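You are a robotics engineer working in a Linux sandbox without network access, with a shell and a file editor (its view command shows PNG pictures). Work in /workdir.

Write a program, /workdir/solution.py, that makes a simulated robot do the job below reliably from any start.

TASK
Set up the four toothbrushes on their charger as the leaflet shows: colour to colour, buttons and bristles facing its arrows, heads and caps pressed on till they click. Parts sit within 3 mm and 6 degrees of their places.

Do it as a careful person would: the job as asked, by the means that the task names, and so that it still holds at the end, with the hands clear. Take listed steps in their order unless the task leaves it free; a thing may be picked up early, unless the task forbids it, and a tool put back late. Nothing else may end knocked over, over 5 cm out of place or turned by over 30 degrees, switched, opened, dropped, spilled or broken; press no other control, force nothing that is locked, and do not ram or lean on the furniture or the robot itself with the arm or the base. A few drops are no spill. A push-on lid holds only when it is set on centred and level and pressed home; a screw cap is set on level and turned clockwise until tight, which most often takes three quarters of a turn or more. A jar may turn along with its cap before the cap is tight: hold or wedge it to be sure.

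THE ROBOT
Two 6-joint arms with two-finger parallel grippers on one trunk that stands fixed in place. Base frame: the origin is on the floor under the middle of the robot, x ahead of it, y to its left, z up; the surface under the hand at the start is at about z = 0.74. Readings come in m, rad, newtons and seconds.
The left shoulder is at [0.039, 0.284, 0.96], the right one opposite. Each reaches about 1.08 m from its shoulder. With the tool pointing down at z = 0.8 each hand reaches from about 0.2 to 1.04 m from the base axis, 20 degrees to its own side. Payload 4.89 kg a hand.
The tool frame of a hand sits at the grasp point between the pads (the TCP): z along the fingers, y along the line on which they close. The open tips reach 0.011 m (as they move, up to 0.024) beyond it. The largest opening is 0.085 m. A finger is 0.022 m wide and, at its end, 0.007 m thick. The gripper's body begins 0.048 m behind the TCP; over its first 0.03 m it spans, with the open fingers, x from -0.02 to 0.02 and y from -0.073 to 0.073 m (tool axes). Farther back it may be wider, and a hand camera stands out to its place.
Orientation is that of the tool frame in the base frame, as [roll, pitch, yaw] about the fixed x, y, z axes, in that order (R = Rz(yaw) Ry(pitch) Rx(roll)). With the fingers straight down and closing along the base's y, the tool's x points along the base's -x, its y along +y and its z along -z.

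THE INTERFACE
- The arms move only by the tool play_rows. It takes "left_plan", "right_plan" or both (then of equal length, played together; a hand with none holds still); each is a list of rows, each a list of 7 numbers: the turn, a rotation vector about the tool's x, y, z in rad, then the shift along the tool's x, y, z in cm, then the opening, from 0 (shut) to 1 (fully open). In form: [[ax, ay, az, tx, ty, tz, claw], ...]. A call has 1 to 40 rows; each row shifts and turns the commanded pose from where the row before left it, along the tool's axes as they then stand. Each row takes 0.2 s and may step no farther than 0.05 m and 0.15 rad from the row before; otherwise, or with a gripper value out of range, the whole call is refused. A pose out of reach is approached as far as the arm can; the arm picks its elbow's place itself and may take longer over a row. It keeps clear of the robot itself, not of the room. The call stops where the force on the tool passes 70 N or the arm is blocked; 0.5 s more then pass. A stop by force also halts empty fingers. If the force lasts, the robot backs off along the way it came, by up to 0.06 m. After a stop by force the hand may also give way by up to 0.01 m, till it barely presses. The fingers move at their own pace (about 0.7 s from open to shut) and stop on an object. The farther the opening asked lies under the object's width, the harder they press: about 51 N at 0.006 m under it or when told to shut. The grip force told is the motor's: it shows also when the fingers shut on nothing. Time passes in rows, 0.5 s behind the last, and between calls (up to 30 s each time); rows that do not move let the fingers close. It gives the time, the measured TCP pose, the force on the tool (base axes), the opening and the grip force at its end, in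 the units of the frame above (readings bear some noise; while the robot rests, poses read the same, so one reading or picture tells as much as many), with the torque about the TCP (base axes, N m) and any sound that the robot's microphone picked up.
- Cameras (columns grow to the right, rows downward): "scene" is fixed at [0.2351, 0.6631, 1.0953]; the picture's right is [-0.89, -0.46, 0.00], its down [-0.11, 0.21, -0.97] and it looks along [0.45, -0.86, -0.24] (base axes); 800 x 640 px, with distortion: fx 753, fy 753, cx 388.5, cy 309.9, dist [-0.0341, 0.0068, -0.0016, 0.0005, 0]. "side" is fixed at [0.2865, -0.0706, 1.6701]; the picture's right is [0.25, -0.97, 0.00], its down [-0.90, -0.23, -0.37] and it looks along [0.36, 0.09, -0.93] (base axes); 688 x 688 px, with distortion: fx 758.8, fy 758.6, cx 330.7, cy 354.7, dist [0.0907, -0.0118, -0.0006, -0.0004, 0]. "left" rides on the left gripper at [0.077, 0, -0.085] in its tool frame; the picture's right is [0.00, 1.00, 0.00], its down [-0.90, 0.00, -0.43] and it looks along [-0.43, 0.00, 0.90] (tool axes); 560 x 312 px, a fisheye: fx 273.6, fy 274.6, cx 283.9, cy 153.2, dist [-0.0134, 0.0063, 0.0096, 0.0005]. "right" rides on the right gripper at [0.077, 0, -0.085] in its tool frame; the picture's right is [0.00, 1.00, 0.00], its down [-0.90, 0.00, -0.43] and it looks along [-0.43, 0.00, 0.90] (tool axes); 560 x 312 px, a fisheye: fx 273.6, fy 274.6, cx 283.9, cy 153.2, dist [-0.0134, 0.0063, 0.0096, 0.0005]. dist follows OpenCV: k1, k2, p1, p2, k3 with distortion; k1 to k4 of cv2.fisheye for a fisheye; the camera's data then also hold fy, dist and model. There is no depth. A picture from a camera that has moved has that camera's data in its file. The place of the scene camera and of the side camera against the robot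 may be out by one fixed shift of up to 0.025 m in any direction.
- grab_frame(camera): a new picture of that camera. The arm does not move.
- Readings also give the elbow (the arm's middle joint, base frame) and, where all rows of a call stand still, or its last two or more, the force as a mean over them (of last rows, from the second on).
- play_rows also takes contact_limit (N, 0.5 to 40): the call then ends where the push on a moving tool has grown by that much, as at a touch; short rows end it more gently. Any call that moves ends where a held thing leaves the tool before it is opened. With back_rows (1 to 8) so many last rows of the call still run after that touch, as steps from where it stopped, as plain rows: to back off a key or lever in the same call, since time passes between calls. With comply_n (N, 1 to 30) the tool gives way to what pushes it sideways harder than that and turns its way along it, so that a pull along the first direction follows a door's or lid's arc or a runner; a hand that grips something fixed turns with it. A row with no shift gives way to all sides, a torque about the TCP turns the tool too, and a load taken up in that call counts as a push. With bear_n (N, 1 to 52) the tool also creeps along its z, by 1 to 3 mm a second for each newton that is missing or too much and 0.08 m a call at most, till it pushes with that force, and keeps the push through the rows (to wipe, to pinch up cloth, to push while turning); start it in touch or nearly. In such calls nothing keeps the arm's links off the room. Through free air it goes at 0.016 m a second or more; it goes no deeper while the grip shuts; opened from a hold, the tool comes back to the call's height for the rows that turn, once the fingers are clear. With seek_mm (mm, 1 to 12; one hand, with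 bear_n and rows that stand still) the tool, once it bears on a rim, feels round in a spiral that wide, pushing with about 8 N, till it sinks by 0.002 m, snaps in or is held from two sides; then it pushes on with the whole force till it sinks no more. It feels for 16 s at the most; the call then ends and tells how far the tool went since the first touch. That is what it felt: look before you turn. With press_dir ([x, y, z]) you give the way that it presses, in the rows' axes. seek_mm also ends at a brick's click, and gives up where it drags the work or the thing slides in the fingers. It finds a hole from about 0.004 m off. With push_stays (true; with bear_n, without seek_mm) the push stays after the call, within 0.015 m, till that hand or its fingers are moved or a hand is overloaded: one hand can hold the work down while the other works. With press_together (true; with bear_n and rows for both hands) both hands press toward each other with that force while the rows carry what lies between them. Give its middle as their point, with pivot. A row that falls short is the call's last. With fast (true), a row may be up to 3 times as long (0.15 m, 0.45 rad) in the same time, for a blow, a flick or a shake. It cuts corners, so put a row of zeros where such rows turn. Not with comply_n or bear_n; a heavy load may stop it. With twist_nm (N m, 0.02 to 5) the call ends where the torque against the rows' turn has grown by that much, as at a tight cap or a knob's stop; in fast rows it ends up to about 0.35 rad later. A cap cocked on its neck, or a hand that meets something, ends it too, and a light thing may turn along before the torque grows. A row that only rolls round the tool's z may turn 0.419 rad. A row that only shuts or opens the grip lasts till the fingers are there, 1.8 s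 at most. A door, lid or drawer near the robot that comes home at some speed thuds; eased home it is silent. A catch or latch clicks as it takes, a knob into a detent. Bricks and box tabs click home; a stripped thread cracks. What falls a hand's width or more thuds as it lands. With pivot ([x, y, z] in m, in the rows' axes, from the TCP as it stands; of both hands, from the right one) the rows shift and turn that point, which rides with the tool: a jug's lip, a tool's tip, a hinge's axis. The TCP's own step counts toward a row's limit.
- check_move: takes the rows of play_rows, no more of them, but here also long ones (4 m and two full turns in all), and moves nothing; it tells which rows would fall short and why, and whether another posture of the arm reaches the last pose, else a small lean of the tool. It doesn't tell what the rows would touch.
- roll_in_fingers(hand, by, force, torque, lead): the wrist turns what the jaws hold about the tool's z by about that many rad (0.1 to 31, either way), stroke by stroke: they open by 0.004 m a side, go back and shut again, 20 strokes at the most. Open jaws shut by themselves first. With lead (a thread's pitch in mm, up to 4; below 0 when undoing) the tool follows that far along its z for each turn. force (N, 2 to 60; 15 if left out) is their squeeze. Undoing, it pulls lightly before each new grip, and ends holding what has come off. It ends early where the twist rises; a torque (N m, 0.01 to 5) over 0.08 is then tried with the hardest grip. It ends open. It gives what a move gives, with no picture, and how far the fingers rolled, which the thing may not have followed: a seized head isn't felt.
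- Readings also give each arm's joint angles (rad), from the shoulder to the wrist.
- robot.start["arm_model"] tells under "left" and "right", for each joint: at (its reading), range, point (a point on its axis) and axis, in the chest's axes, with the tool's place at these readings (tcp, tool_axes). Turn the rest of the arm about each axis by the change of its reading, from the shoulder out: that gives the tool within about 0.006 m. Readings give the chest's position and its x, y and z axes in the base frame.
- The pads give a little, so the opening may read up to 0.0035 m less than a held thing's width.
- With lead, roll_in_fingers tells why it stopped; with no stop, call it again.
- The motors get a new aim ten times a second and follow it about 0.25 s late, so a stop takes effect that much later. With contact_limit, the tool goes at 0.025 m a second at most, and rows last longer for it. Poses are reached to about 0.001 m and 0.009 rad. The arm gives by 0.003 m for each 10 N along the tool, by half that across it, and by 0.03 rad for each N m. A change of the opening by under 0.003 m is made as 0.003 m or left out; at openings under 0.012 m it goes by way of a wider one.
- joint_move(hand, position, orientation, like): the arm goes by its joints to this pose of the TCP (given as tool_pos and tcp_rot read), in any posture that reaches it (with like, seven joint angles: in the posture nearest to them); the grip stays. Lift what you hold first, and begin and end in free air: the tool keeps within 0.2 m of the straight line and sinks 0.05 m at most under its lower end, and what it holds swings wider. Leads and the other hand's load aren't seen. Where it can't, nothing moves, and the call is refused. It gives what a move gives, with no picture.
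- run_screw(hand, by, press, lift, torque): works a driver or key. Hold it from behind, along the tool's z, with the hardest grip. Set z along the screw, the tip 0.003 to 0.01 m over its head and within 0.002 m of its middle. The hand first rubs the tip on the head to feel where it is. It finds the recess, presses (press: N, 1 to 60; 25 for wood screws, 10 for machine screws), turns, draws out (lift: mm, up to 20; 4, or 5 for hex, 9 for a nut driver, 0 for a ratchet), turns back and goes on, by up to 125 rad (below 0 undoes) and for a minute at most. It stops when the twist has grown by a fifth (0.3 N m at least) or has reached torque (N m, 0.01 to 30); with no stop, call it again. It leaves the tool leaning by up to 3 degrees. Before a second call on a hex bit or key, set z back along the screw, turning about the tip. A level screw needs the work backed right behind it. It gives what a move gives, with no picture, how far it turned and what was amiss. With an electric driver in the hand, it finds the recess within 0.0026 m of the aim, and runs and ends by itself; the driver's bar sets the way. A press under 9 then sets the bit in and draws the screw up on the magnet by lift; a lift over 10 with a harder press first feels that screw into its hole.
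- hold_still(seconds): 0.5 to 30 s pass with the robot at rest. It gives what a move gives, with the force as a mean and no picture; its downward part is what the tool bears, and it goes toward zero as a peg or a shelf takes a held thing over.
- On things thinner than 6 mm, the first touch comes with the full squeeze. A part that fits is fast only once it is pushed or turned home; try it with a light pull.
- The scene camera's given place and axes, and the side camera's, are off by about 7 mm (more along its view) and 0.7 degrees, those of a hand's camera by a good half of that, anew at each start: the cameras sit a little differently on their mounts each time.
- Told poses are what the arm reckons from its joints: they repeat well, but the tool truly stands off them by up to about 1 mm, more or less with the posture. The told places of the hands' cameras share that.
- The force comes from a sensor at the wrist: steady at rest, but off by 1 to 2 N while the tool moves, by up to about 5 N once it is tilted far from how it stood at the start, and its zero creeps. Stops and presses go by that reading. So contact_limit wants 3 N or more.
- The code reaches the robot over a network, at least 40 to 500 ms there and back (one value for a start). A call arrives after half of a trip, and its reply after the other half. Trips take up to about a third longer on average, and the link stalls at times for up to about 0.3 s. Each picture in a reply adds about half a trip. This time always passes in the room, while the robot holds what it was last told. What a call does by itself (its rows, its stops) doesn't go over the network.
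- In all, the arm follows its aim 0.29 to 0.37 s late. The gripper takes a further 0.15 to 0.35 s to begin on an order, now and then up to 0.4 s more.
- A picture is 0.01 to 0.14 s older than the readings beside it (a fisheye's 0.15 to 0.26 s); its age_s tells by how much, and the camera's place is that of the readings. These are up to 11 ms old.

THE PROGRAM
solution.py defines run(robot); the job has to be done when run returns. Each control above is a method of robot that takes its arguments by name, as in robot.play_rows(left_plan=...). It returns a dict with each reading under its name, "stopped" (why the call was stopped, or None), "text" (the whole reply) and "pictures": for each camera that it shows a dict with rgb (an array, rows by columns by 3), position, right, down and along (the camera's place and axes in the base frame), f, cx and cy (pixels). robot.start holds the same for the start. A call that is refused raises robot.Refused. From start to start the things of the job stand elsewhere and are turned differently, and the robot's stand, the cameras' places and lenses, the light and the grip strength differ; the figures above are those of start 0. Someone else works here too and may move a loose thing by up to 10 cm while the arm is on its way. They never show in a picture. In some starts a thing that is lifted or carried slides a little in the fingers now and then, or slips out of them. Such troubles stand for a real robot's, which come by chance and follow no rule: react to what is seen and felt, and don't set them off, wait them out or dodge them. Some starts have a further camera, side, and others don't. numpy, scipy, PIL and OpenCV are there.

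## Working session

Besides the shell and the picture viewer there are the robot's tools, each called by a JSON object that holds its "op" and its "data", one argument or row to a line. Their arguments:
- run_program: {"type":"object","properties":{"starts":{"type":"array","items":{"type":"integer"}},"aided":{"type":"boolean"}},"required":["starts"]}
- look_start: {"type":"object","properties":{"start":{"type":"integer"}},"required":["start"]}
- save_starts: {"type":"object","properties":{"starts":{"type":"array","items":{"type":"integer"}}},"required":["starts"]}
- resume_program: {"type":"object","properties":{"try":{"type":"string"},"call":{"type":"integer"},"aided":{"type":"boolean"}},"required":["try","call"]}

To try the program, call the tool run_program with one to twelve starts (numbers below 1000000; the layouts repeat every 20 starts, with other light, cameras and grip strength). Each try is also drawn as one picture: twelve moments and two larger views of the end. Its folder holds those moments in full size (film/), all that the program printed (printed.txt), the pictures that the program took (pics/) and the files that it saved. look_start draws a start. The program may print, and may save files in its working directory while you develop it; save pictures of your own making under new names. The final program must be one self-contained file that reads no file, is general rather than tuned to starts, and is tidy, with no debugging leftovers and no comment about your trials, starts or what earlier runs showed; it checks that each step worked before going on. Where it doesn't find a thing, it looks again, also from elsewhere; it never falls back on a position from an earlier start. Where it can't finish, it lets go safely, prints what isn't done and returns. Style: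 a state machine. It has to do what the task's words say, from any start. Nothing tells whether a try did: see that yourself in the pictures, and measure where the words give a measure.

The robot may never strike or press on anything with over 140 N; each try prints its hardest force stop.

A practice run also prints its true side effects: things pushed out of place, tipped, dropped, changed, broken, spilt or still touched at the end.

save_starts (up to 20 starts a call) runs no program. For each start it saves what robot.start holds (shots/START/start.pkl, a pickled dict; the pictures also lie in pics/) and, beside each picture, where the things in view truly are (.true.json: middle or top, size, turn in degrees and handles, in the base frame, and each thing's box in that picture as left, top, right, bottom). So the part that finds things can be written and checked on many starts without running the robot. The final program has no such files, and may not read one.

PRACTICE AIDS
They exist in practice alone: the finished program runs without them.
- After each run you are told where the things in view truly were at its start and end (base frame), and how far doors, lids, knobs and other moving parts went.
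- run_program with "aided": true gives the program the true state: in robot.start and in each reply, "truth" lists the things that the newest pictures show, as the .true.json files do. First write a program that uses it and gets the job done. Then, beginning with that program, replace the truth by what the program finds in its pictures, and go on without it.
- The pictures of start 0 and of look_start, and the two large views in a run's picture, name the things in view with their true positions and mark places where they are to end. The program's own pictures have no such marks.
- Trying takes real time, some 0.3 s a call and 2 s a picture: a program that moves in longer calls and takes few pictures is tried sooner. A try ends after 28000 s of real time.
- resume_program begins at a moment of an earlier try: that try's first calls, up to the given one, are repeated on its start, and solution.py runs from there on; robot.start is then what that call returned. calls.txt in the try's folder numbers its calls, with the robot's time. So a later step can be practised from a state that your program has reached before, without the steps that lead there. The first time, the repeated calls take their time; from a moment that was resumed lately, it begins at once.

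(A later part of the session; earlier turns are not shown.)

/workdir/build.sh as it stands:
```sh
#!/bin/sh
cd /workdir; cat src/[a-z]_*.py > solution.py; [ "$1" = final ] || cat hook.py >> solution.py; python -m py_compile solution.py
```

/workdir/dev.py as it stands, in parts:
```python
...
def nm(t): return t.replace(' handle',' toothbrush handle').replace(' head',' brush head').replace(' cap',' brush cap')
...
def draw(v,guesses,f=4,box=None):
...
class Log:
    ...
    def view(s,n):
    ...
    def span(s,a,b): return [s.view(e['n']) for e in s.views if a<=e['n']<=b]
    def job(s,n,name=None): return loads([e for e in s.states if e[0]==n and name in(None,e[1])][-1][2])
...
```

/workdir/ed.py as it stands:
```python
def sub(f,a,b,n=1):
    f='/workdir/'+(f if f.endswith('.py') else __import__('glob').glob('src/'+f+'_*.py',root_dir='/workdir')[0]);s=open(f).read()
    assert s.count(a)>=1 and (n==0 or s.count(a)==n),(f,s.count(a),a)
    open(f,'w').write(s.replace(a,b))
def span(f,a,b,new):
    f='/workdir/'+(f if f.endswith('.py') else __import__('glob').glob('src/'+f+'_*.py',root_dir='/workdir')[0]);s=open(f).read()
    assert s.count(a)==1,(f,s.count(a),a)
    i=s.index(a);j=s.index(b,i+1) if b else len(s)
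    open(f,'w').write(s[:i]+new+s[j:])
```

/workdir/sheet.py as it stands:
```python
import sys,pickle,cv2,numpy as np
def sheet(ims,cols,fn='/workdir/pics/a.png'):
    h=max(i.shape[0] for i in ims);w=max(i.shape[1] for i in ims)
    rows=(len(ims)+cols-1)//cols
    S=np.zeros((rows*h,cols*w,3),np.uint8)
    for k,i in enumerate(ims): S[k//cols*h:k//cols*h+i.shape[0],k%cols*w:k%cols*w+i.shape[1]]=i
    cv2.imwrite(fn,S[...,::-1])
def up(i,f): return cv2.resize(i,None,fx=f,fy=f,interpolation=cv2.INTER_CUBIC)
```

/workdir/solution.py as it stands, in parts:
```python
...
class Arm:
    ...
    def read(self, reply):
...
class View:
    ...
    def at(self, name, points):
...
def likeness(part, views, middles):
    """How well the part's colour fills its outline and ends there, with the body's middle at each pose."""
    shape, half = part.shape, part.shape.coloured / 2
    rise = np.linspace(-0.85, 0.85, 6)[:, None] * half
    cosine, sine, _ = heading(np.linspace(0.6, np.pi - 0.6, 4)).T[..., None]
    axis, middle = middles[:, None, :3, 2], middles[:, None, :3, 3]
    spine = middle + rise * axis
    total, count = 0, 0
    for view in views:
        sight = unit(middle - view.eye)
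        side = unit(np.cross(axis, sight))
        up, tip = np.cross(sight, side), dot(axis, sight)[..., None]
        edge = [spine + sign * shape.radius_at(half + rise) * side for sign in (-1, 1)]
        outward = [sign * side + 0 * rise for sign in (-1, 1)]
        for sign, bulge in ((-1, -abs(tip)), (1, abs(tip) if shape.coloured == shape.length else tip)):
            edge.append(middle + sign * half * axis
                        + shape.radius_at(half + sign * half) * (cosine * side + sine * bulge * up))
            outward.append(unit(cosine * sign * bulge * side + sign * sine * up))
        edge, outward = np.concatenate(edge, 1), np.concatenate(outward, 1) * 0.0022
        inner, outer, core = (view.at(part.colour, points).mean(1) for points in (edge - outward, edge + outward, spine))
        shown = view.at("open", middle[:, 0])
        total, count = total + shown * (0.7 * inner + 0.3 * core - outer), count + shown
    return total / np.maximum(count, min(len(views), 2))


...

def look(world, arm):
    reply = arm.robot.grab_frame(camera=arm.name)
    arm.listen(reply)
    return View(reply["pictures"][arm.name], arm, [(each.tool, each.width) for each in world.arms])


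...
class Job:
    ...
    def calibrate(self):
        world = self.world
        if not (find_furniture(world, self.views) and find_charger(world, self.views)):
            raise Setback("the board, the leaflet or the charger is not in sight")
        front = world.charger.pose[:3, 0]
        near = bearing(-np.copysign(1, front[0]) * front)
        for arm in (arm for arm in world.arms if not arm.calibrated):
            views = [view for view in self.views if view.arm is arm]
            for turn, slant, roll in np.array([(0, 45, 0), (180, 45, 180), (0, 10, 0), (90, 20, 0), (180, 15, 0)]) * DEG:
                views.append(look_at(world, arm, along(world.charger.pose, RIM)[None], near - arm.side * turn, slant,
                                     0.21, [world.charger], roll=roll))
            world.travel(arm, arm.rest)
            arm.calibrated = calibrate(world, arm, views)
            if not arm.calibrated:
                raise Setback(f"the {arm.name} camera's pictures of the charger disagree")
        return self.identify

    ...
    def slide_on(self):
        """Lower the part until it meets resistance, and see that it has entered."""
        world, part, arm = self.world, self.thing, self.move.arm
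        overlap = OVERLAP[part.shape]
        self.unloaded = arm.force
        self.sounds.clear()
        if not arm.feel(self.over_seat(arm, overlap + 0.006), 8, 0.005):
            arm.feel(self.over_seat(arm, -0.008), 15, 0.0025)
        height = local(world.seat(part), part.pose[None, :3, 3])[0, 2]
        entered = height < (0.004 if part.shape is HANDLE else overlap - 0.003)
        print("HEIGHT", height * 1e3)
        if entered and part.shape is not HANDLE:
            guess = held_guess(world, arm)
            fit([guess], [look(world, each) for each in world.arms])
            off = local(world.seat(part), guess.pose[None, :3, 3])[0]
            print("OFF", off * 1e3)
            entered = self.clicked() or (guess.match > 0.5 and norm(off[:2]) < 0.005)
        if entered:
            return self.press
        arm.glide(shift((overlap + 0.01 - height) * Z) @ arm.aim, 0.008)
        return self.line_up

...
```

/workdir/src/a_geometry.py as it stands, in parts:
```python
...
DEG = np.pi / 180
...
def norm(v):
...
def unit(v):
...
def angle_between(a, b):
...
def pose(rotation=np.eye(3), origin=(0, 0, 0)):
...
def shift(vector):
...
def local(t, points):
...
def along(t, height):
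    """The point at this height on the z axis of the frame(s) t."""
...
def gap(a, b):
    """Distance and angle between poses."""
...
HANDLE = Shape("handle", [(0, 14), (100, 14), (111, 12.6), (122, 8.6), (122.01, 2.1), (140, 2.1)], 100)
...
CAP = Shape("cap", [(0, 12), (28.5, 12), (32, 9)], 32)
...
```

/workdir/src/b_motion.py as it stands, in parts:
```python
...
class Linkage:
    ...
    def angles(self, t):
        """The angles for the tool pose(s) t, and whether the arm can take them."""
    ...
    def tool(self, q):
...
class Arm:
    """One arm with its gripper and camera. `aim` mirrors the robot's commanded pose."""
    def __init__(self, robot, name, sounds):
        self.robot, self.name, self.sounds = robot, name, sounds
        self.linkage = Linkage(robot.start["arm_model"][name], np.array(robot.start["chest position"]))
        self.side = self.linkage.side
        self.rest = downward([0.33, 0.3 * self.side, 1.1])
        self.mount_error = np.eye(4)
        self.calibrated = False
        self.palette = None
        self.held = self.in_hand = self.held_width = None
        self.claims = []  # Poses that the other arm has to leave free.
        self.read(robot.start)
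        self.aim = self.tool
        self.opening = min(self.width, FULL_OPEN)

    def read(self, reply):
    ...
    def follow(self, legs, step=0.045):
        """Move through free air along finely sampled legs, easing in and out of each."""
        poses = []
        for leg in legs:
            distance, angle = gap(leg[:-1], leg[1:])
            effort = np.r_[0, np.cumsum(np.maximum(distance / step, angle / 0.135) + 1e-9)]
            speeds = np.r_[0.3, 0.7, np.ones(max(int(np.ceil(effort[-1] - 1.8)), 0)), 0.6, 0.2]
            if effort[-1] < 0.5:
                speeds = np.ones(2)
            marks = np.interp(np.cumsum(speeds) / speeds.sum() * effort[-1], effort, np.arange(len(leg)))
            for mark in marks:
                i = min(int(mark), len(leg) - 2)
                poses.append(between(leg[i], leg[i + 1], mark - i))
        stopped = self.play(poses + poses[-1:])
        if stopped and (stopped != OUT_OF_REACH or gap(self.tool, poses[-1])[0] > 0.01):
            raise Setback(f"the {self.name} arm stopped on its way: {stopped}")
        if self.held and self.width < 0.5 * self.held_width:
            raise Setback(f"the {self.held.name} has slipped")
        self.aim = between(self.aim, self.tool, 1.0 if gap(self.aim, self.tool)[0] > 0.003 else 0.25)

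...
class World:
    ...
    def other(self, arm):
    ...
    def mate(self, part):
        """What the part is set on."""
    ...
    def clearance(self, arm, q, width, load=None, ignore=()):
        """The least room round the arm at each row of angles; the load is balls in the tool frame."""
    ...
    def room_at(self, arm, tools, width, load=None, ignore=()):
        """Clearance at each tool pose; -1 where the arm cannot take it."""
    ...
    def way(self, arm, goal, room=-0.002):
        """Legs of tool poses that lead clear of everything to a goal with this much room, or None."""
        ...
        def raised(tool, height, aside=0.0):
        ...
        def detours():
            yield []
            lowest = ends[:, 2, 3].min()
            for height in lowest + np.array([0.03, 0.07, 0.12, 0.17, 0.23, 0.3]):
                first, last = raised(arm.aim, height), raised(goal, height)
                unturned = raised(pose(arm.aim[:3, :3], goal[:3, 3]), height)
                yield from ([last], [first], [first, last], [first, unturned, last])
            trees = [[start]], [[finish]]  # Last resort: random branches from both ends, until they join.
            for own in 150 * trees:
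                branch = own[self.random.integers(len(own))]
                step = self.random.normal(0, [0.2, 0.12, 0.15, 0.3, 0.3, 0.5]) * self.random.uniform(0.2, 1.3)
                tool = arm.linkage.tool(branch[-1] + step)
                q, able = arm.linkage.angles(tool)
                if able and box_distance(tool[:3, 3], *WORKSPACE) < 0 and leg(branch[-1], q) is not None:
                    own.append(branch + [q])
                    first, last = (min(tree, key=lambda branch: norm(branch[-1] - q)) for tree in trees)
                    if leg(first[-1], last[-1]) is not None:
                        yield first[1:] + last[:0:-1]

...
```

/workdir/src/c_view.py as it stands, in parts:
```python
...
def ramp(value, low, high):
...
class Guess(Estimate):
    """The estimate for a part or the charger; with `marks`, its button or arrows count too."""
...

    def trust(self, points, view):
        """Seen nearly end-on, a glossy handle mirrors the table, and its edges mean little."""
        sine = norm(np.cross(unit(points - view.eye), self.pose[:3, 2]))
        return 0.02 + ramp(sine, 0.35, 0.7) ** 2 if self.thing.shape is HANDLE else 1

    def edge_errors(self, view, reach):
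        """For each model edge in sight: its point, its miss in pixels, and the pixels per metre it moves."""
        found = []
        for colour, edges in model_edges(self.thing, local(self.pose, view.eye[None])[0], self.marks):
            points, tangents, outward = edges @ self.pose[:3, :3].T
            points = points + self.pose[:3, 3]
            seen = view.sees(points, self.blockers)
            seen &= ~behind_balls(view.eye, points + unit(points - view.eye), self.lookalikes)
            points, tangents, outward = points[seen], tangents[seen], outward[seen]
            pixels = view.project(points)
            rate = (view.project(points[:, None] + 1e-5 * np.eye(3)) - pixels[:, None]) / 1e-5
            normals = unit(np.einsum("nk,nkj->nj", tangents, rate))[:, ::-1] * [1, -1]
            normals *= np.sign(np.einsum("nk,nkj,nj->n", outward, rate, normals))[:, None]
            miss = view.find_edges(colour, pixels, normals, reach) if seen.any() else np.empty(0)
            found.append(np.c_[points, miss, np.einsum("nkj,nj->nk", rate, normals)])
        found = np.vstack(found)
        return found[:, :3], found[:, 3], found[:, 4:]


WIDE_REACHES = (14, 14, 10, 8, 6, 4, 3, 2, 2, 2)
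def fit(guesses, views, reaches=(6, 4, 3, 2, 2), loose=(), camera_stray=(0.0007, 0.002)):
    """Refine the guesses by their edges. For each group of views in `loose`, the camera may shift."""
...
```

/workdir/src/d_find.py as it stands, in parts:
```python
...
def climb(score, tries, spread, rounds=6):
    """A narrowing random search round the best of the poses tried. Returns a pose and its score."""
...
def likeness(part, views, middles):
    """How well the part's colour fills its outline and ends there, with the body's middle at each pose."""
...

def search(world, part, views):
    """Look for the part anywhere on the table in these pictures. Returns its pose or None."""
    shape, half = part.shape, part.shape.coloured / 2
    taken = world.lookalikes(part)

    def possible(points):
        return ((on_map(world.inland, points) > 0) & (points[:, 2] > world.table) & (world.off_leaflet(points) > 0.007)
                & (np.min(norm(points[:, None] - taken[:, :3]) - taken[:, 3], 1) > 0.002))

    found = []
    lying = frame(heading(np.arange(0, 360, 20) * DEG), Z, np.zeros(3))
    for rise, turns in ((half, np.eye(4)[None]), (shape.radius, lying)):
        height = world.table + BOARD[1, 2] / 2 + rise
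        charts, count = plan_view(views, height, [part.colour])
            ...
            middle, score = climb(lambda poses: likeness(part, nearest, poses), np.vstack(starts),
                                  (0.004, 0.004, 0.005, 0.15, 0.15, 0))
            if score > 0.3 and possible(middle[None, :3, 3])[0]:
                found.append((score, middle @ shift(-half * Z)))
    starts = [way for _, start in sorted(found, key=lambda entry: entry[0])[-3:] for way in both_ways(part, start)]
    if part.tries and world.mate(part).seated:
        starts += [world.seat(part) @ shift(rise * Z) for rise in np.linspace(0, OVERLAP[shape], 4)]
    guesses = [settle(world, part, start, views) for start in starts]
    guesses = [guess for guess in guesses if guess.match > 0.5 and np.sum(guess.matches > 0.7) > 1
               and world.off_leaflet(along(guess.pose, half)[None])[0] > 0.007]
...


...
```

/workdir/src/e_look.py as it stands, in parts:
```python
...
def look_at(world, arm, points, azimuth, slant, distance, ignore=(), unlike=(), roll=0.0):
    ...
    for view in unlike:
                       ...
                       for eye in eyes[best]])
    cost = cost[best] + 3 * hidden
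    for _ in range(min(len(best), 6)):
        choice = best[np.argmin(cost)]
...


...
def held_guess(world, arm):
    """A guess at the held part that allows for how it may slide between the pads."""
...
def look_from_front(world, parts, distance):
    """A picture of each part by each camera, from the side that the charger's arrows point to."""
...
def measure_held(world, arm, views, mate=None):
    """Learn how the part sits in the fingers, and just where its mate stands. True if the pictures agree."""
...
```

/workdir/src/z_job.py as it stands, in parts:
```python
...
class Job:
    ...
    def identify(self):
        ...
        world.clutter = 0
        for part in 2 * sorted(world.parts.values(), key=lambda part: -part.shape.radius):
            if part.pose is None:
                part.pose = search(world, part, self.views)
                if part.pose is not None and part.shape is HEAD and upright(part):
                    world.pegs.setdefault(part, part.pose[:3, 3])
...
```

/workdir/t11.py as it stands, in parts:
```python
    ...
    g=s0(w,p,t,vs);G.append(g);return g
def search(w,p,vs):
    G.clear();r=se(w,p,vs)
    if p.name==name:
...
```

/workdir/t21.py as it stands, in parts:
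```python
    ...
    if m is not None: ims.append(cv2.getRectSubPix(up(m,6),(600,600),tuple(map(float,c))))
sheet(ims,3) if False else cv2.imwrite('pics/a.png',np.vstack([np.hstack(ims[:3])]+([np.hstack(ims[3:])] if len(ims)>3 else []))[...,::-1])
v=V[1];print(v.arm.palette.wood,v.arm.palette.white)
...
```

```bash
cd /workdir && cat > t25.py <<'E'
from dev import *
import dev
L=Log('013_start39')
j=L.job(654,'line_up');V=L.span(655,660);w=V[-1].world;arm=[a for a in w.arms if a.held][0];p=arm.held
ims=[]
part=p;views=V
to_middle = arm.in_hand @ shift(part.shape.coloured / 2 * Z)
slid, _ = climb(lambda tools: likeness(part, views, tools @ to_middle), arm.tool[None],(0.008, 0.001, 0.008, 0, 0.3, 0), rounds=8)
guesses = [held_guess(world=w, arm=arm) for _ in range(3)]
guesses[2].pose = slid @ arm.in_hand
g0=held_guess(w,arm);ims.append(np.hstack([draw(v,[g0],6,(500,500)) for v in V]))
for guess, reaches in zip(guesses, (WIDE_REACHES[4:], WIDE_REACHES, WIDE_REACHES[3:])):
    fit([guess], views, reaches);print(guess.match,guess.matches,guess.support,gap(guess.pose,p.pose))
ims.append(np.hstack([draw(v,[guesses[0]],6,(500,500)) for v in V]))
cv2.imwrite('pics/a.png',np.vstack(ims)[...,::-1])
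E
./py t25.py
```

```text
0.9171974522292994 [1.         0.98333333 0.72727273] [(53, 53), (59, 60), (32, 44)] (0.002075661742376725, 0.056803292572310767)
0.8679245283018868 [0.83333333 0.96666667 0.77777778] [(45, 54), (58, 60), (35, 45)] (0.003533599644472354, 0.11699335549109223)
0.8980891719745223 [0.94339623 0.96666667 0.75      ] [(50, 53), (58, 60), (33, 44)] (0.0026416619985827946, 0.08068837356158502)
```

View /workdir/pics/a.png

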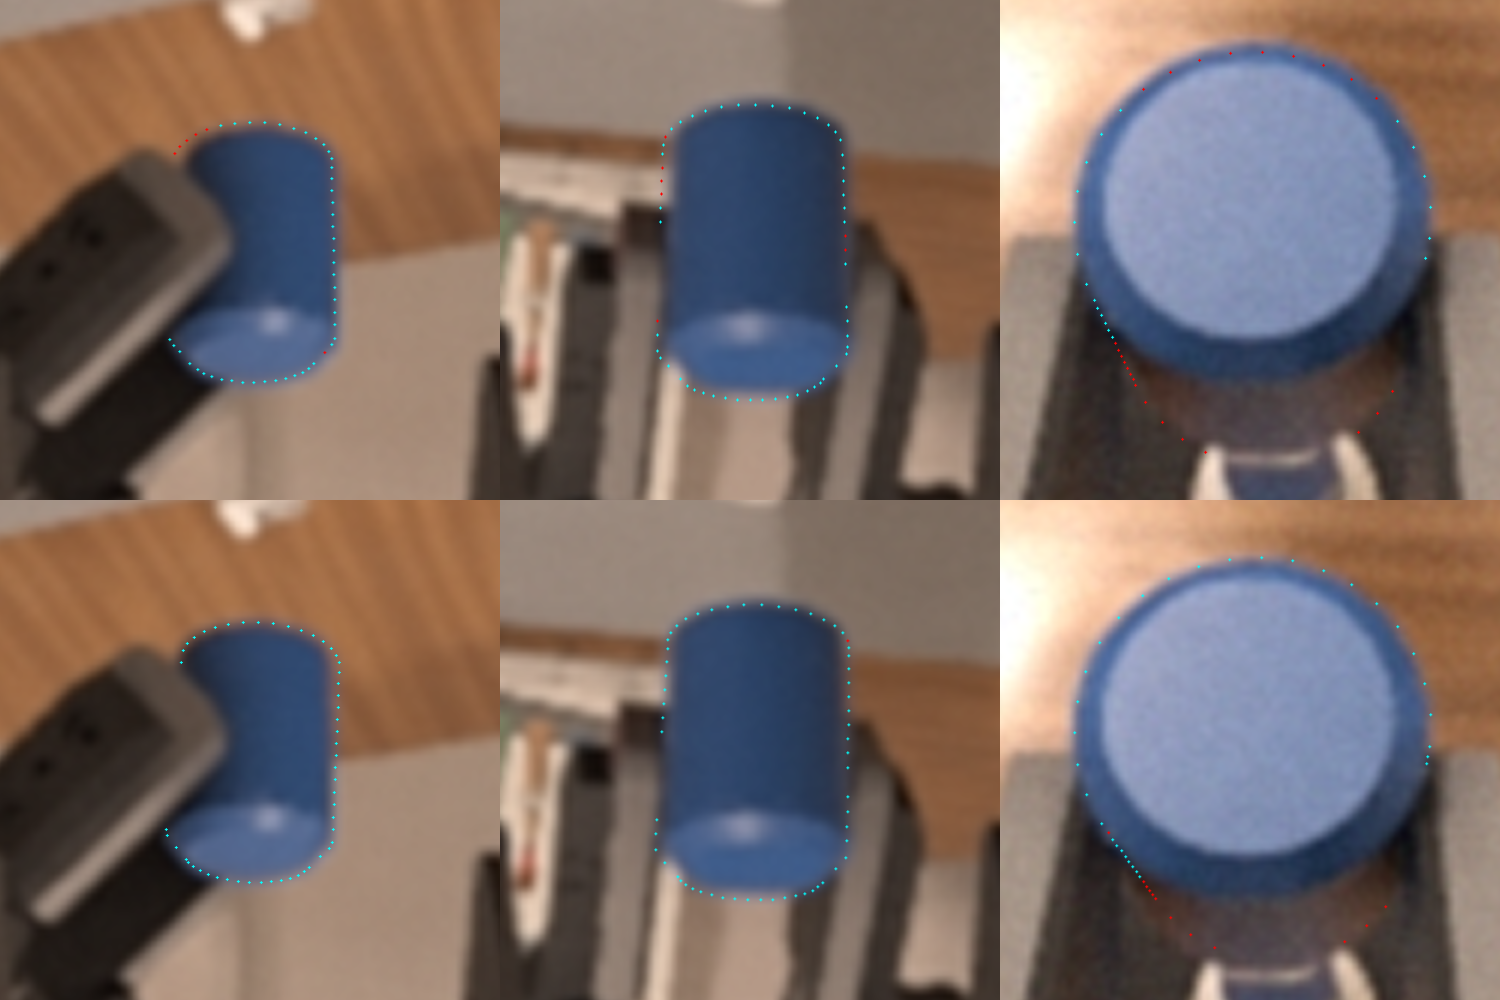

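```bash
cd /workdir && cat > t26.py <<'E'
from dev import *
import dev
from multiprocessing import Pool
old=Guess.trust
def new(self, points, view):
    shape, sight = self.thing.shape, unit(points - view.eye) @ self.pose[:3, 2]
    sine = np.sqrt(1 - sight ** 2)
    if shape is CAP:
        far = (local(self.pose, points)[:, 2] - CAP.length / 2) * np.sign(sight) > -0.011
        return 1 - 0.98 * far * ramp(sine, 0.55, 0.35)
    return 0.02 + ramp(sine, 0.35, 0.7) ** 2 if shape is HANDLE else 1
def one(r):
    r=r.split('/')[1];L=Log(r);E=L.views;out=[]
    for n,name,_ in L.states:
        if name!='line_up': continue
        es=[e for e in E if e['n']>n][:3]
        if len(es)<3 or any(e['state']!='line_up' for e in es) or not es[0]['thing'].endswith('cap') or es[2]['n']>n+9: continue
        row=[]
        for f in (old,new):
            Guess.trust=f
            V=[L.view(e['n']) for e in es];w=V[-1].world
            if not any(a.held for a in w.arms): break
            arm=[a for a in w.arms if a.held][0];p=arm.held;t=V[-1].truth[nm(p.name)];m=w.mate(p)
            try: ok=measure_held(w,arm,V,m)
            except Setback: break
            rel=(along(p.pose,.016)-t['centre'])-(along(m.pose,.035)-V[-1].truth[nm(m.name)]['centre'])
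            row+=[abs(angle_between(p.pose[:3,2],Z)/DEG-t['tilt']),norm(rel[:2])*1e3,ok]
        else: out.append(row)
    return out
if __name__=='__main__':
    R=np.array(sum(Pool(2).map(one,sorted(glob.glob('runs/01[23]_*'))),[]))
    print(len(R),R.mean(0).round(2),R.max(0).round(2));print(R[np.argsort(-np.maximum(R[:,0],R[:,3]))[:10]].round(1))
E
./py t26.py
```

```text
98 [1.45 0.67 1.   0.66 0.66 1.  ] [12.28  1.73  1.    3.06  1.71  1.  ]
[[12.3  1.2  1.   0.6  0.5  1. ]
 [11.4  0.1  1.   1.4  0.3  1. ]
 [ 8.2  0.3  1.   1.2  0.1  1. ]
 [ 7.2  1.2  1.   1.2  1.4  1. ]
 [ 7.   0.5  1.   3.1  0.7  1. ]
 [ 5.6  0.5  1.   0.2  0.6  1. ]
 [ 5.3  1.   1.   1.2  0.9  1. ]
 [ 5.1  1.4  1.   1.3  1.2  1. ]
 [ 4.2  0.7  1.   0.9  0.9  1. ]
 [ 3.1  0.4  1.   0.2  0.5  1. ]]
```

```bash
cd /workdir && cat > t27.py <<'E'
from dev import *
L=Log('013_start32')
j=L.job(206,'recover');w=j.world;w.inland=L.inland
for a in w.arms:
    q,able=a.linkage.angles(a.aim)
    print(a.name,a.aim.round(3),q.round(2),able,w.clearance(a,q[None],a.width),w.clearance(a,q[None],a.width,ignore=[w.other(a)]),'rest',w.room_at(a,a.rest[None],a.width))
    t=time.time();print(w.way(a,a.rest) is not None,time.time()-t)
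E
./py t27.py
```

```text
left [[-0.6    0.539  0.591  0.447]
 [ 0.772  0.196  0.605 -0.066]
 [ 0.21   0.819 -0.534  0.843]
 [ 0.     0.     0.     1.   ]] [-1.    0.74  1.59  0.35  0.97 -0.16] True [0.0167265] [0.0167265] rest [0.04]
True 1.550931453704834
right [[-1.   -0.   -0.    0.33]
 [-0.    1.    0.   -0.3 ]
 [ 0.    0.   -1.    1.1 ]
 [ 0.    0.    0.    1.  ]] [-0.05 -0.57  2.08  0.    0.   -0.05] True [0.04] [0.04] rest [0.04]
True 0.004413127899169922
```

```bash
cd /workdir && python - <<'E'
from ed import *
span('c','    def trust(self, points, view):','    def edge_errors','''    def trust(self, points, view):
        """Seen nearly end-on, a glossy wall mirrors the table, and its edges mean little."""
        sight = unit(points - view.eye) @ self.pose[:3, :3]
        sine = norm(sight[:, :2])
        if self.thing.shape is CAP:
            past_near_end = (local(self.pose, points)[:, 2] - CAP.length / 2) * np.sign(sight[:, 2]) > -0.011
            return 1 - 0.98 * past_near_end * ramp(sine, 0.55, 0.35)
        return 0.02 + ramp(sine, 0.35, 0.7) ** 2 if self.thing.shape is HANDLE else 1

''')
E
cat > t27.py <<'E'
from dev import *
L=Log('013_start32')
j=L.job(206,'recover');w=j.world;w.inland=L.inland
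a=w.arms[0]
for s in range(8):
    w.random=np.random.default_rng(s)
    t=time.time();r=w.way(a,a.rest);print(r and len(r),round(time.time()-t,1),end=' | ')
print()
for name,d in (('back',-a.aim[:3,2]),('up',Z),('-x',-X),('+y',Y),('-y',-Y)):
    print(name,w.room_at(a,shift(np.outer(np.arange(0,.16,.02),d))@a.aim,a.width).round(3))
E
./py t27.py
```

```text
6 0.6 | None 1.1 | 9 1.2 | None 2.1 | None 2.1 | None 1.3 | 12 0.6 | None 1.4 | 
back [ 0.017  0.014  0.006 -0.003 -0.011 -0.009 -0.009 -0.009]
up [ 0.017  0.017  0.    -0.015 -0.028 -0.037 -0.043 -0.05 ]
-x [ 0.017  0.006 -0.01  -0.027 -0.044 -0.055 -0.058 -0.075]
+y [ 0.017  0.001 -0.011 -0.003  0.     0.012  0.009  0.007]
-y [ 0.017  0.018  0.013  0.021  0.014 -0.001 -0.004 -0.013]
```

```bash
cd /workdir && python - <<'E'
from ed import *
sub('b','''        self.aim = self.tool
        self.opening''','''        self.aim = self.tool
        self.trail = [self.aim]  # The way back to where the last move began.
        self.opening''')
sub('b','''        poses = []
        for leg in legs:''','''        poses, self.trail = [], [leg[0] for leg in reversed(legs)]
        for leg in legs:''')
sub('b','''            lowest = ends[:, 2, 3].min()
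            for height in lowest + np.array([0.03, 0.07, 0.12, 0.17, 0.23, 0.3]):
''','''            heights = ends[:, 2, 3].min() + np.array([0.03, 0.07, 0.12, 0.17, 0.23, 0.3])
            for height in heights:
''')
sub('b','''            trees = [[start]], [[finish]]''','''            way_back = arm.linkage.angles(np.array(arm.trail))[0]
            yield from ([*way_back, raised(arm.trail[-1], height), raised(goal, height)] for height in heights)
            trees = [[start]], [[finish]]''')
sub('b','150 * trees','250 * trees')
sub('e','''    cost = cost[best] + 3 * hidden
''','''    hemmed_in = np.min([world.room_at(arm, shift(rise * Z) @ tools[best], arm.width) for rise in (0.04, 0.1)], 0) < 0.01
    cost = cost[best] + 3 * hidden + hemmed_in
''')
sub('d','def search(world, part, views):','def search(world, part, views, clear=0.7):')
sub('d','''Returns its pose or None."""
    shape, half''','''Returns its pose or None.

    Two pictures at least have to bear out the share `clear` of its edges.
    """
    shape, half''')
sub('d','guess.matches > 0.7)','guess.matches > clear)',2)
sub('z','''        for part in 2 * sorted(world.parts.values(), key=lambda part: -part.shape.radius):
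            if part.pose is None:
                part.pose = search(world, part, self.views)
''','''        largest_first = sorted(world.parts.values(), key=lambda part: -part.shape.radius)
        for clear, part in itertools.product((0.7, 0.7, 0.55), largest_first):
            if part.pose is None:
                part.pose = search(world, part, self.views, clear)
''')
E
cat > t27.py <<'E'
from dev import *
import dev
L=Log('013_start32')
j=L.job(203,'verify');w=j.world;w.inland=L.inland
for a in w.arms: a.trail=[a.aim]
a=w.arms[0];p=j.thing
def follow(self,legs,step=0): self.trail=[leg[0] for leg in reversed(legs)];self.aim=self.tool=legs[-1][-1];print(self.name,len(legs),self.aim[:3,3].round(3),self.aim[:3,2].round(2))
Arm.follow=follow;dev.look=lambda w,a:None
t=time.time();look_from_front(w,[p],.17);print(time.time()-t)
E
./py t27.py; ./py t11.py 013_start32 235 "blue handle" | grep blue
```

```text
right 1 [ 0.33 -0.3   1.1 ] [ 0.  0. -1.]
left 2 [ 0.454 -0.02   0.904] [ 0.3   0.11 -0.95]
left 2 [0.33 0.3  1.1 ] [ 0.  0. -1.]
right 2 [ 0.455 -0.001  0.876] [ 0.52 -0.19 -0.83]
0.6178288459777832Traceback (most recent call last):
  File "/workdir/t11.py", line 18, in <module>
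    j.identify()
    ~~~~~~~~~~^^
  File "/workdir/src/z_job.py", line 76, in identify
    part.pose = search(world, part, self.views, clear)
                ~~~~~~^^^^^^^^^^^^^^^^^^^^^^^^^^^^^^^^
TypeError: search() takes 3 positional arguments but 4 were given
```

```bash
cd /workdir && sed -i 's/def search(w,p,vs):/def search(w,p,vs,*a):/; s/r=se(w,p,vs)/r=se(w,p,vs,*a)/' t11.py && ./py t11.py 013_start32 235 "blue handle" | grep blue
python - <<'E'
from ed import *
sub('z','''        print("HEIGHT", height * 1e3)
''','')
sub('z','''            print("OFF", off * 1e3)
''','')
sub('z','''            for turn, slant, roll in np.array([(0, 45, 0), (180, 45, 180), (0, 10, 0), (90, 20, 0), (180, 15, 0)]) * DEG:
''','''            for turn, slant, roll in CALIBRATION:
''')
sub('e','''

def look(world, arm):''','''# From where each camera then photographs the charger: turn, slant and roll.
CALIBRATION = np.array([(0, 45, 0), (180, 45, 180), (0, 10, 0), (90, 20, 0), (180, 15, 0)]) * DEG


def look(world, arm):''')
sub('d','''        inner, outer, core = (view.at(part.colour, points).mean(1) for points in (edge - outward, edge + outward, spine))
''','''        inner, outer, core = (view.at(part.colour, each).mean(1) for each in (edge - outward, edge + outward, spine))
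''')
E
./build.sh final; awk 'length>120{print FILENAME":"FNR": "length}' solution.py; sed -n '/^SURVEY/,/^def look/p' solution.py
python - <<'E'
import ast,collections,re
s=open('/workdir/solution.py').read();t=ast.parse(s)
words=collections.Counter(re.findall(r'\w+',s))
names=set()
for n in ast.walk(t):
    if isinstance(n,(ast.FunctionDef,ast.ClassDef)): names.add(n.name)
    if isinstance(n,ast.Name) and isinstance(n.ctx,ast.Store): names.add(n.id)
    if isinstance(n,ast.Attribute) and isinstance(n.ctx,ast.Store): names.add(n.attr)
print([n for n in names if words[n]<2])
for f in ast.walk(t):
    if isinstance(f,ast.FunctionDef):
        st={n.id for n in ast.walk(f) if isinstance(n,ast.Name) and isinstance(n.ctx,ast.Store)}|{a.arg for a in f.args.args}
        ld={n.id for n in ast.walk(f) if isinstance(n,ast.Name) and isinstance(n.ctx,ast.Load)}
        if st-ld-{'_'}: print(f.name,st-ld-{'_'})
E
grep -n "print(" solution.py; grep -n -B3 '^# ---' solution.py | grep -v '^--' | awk 'NR%4==2' | head -20
```

```text
blue handle [0.481, -0.01, 0.826] None
blue handle [0.481, -0.01, 0.826] None
blue handle [0.481, -0.01, 0.826] [ 0.47957624 -0.0109515   0.81005163]
SURVEY = np.array([[0.33, 0.3, 1.1, 0, 0], [0.55, 0.28, 1.05, 15, 0], [0.74, 0.26, 1.03, -10, 8],
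                   [0.72, 0.05, 1.03, 0, 8], [0.55, 0.07, 1.05, 0, 0], [0.38, 0.07, 1.05, 0, -15]])
# From where each camera then photographs the charger: turn, slant and roll.
CALIBRATION = np.array([(0, 45, 0), (180, 45, 180), (0, 10, 0), (90, 20, 0), (180, 15, 0)]) * DEG


def look(world, arm):
[]
1625:                print(f"{state.__name__}: {setback}")
1746:            print(f"plan_part: there is no room yet to grip the {part.name}")
1779:            print(f"pick: the {thing.name} does not show where it was")
1788:            print(f"pick: the grip on the {thing.name} is {arm.width / MM:.1f} mm wide")
1972:            print(f"finish: {setback}")
1974:        print("Not done: " + ", ".join(missing) if missing else "All four toothbrushes are set up.")
27-
143-
215-
436-
624-
781-
959-    return agreed
1236-
1425-
1594-
```

```bash
cd /workdir && sed -i '1i\\' src/d_find.py && ./build.sh final && sed -n 957,965p solution.py && wc -l solution.py && md5sum solution.py
```

```text
    for view in views:
        view.offset = np.eye(4)
    return agreed


# ------------------------------------------------------------ finding things

CELL = 0.003
MAP_X, MAP_Y = np.arange(0.15, 1.2, CELL), np.arange(-0.85, 0.85, CELL)
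1979 solution.py
999a81cd918773ba0dba55fd7b41eff7  solution.py
```

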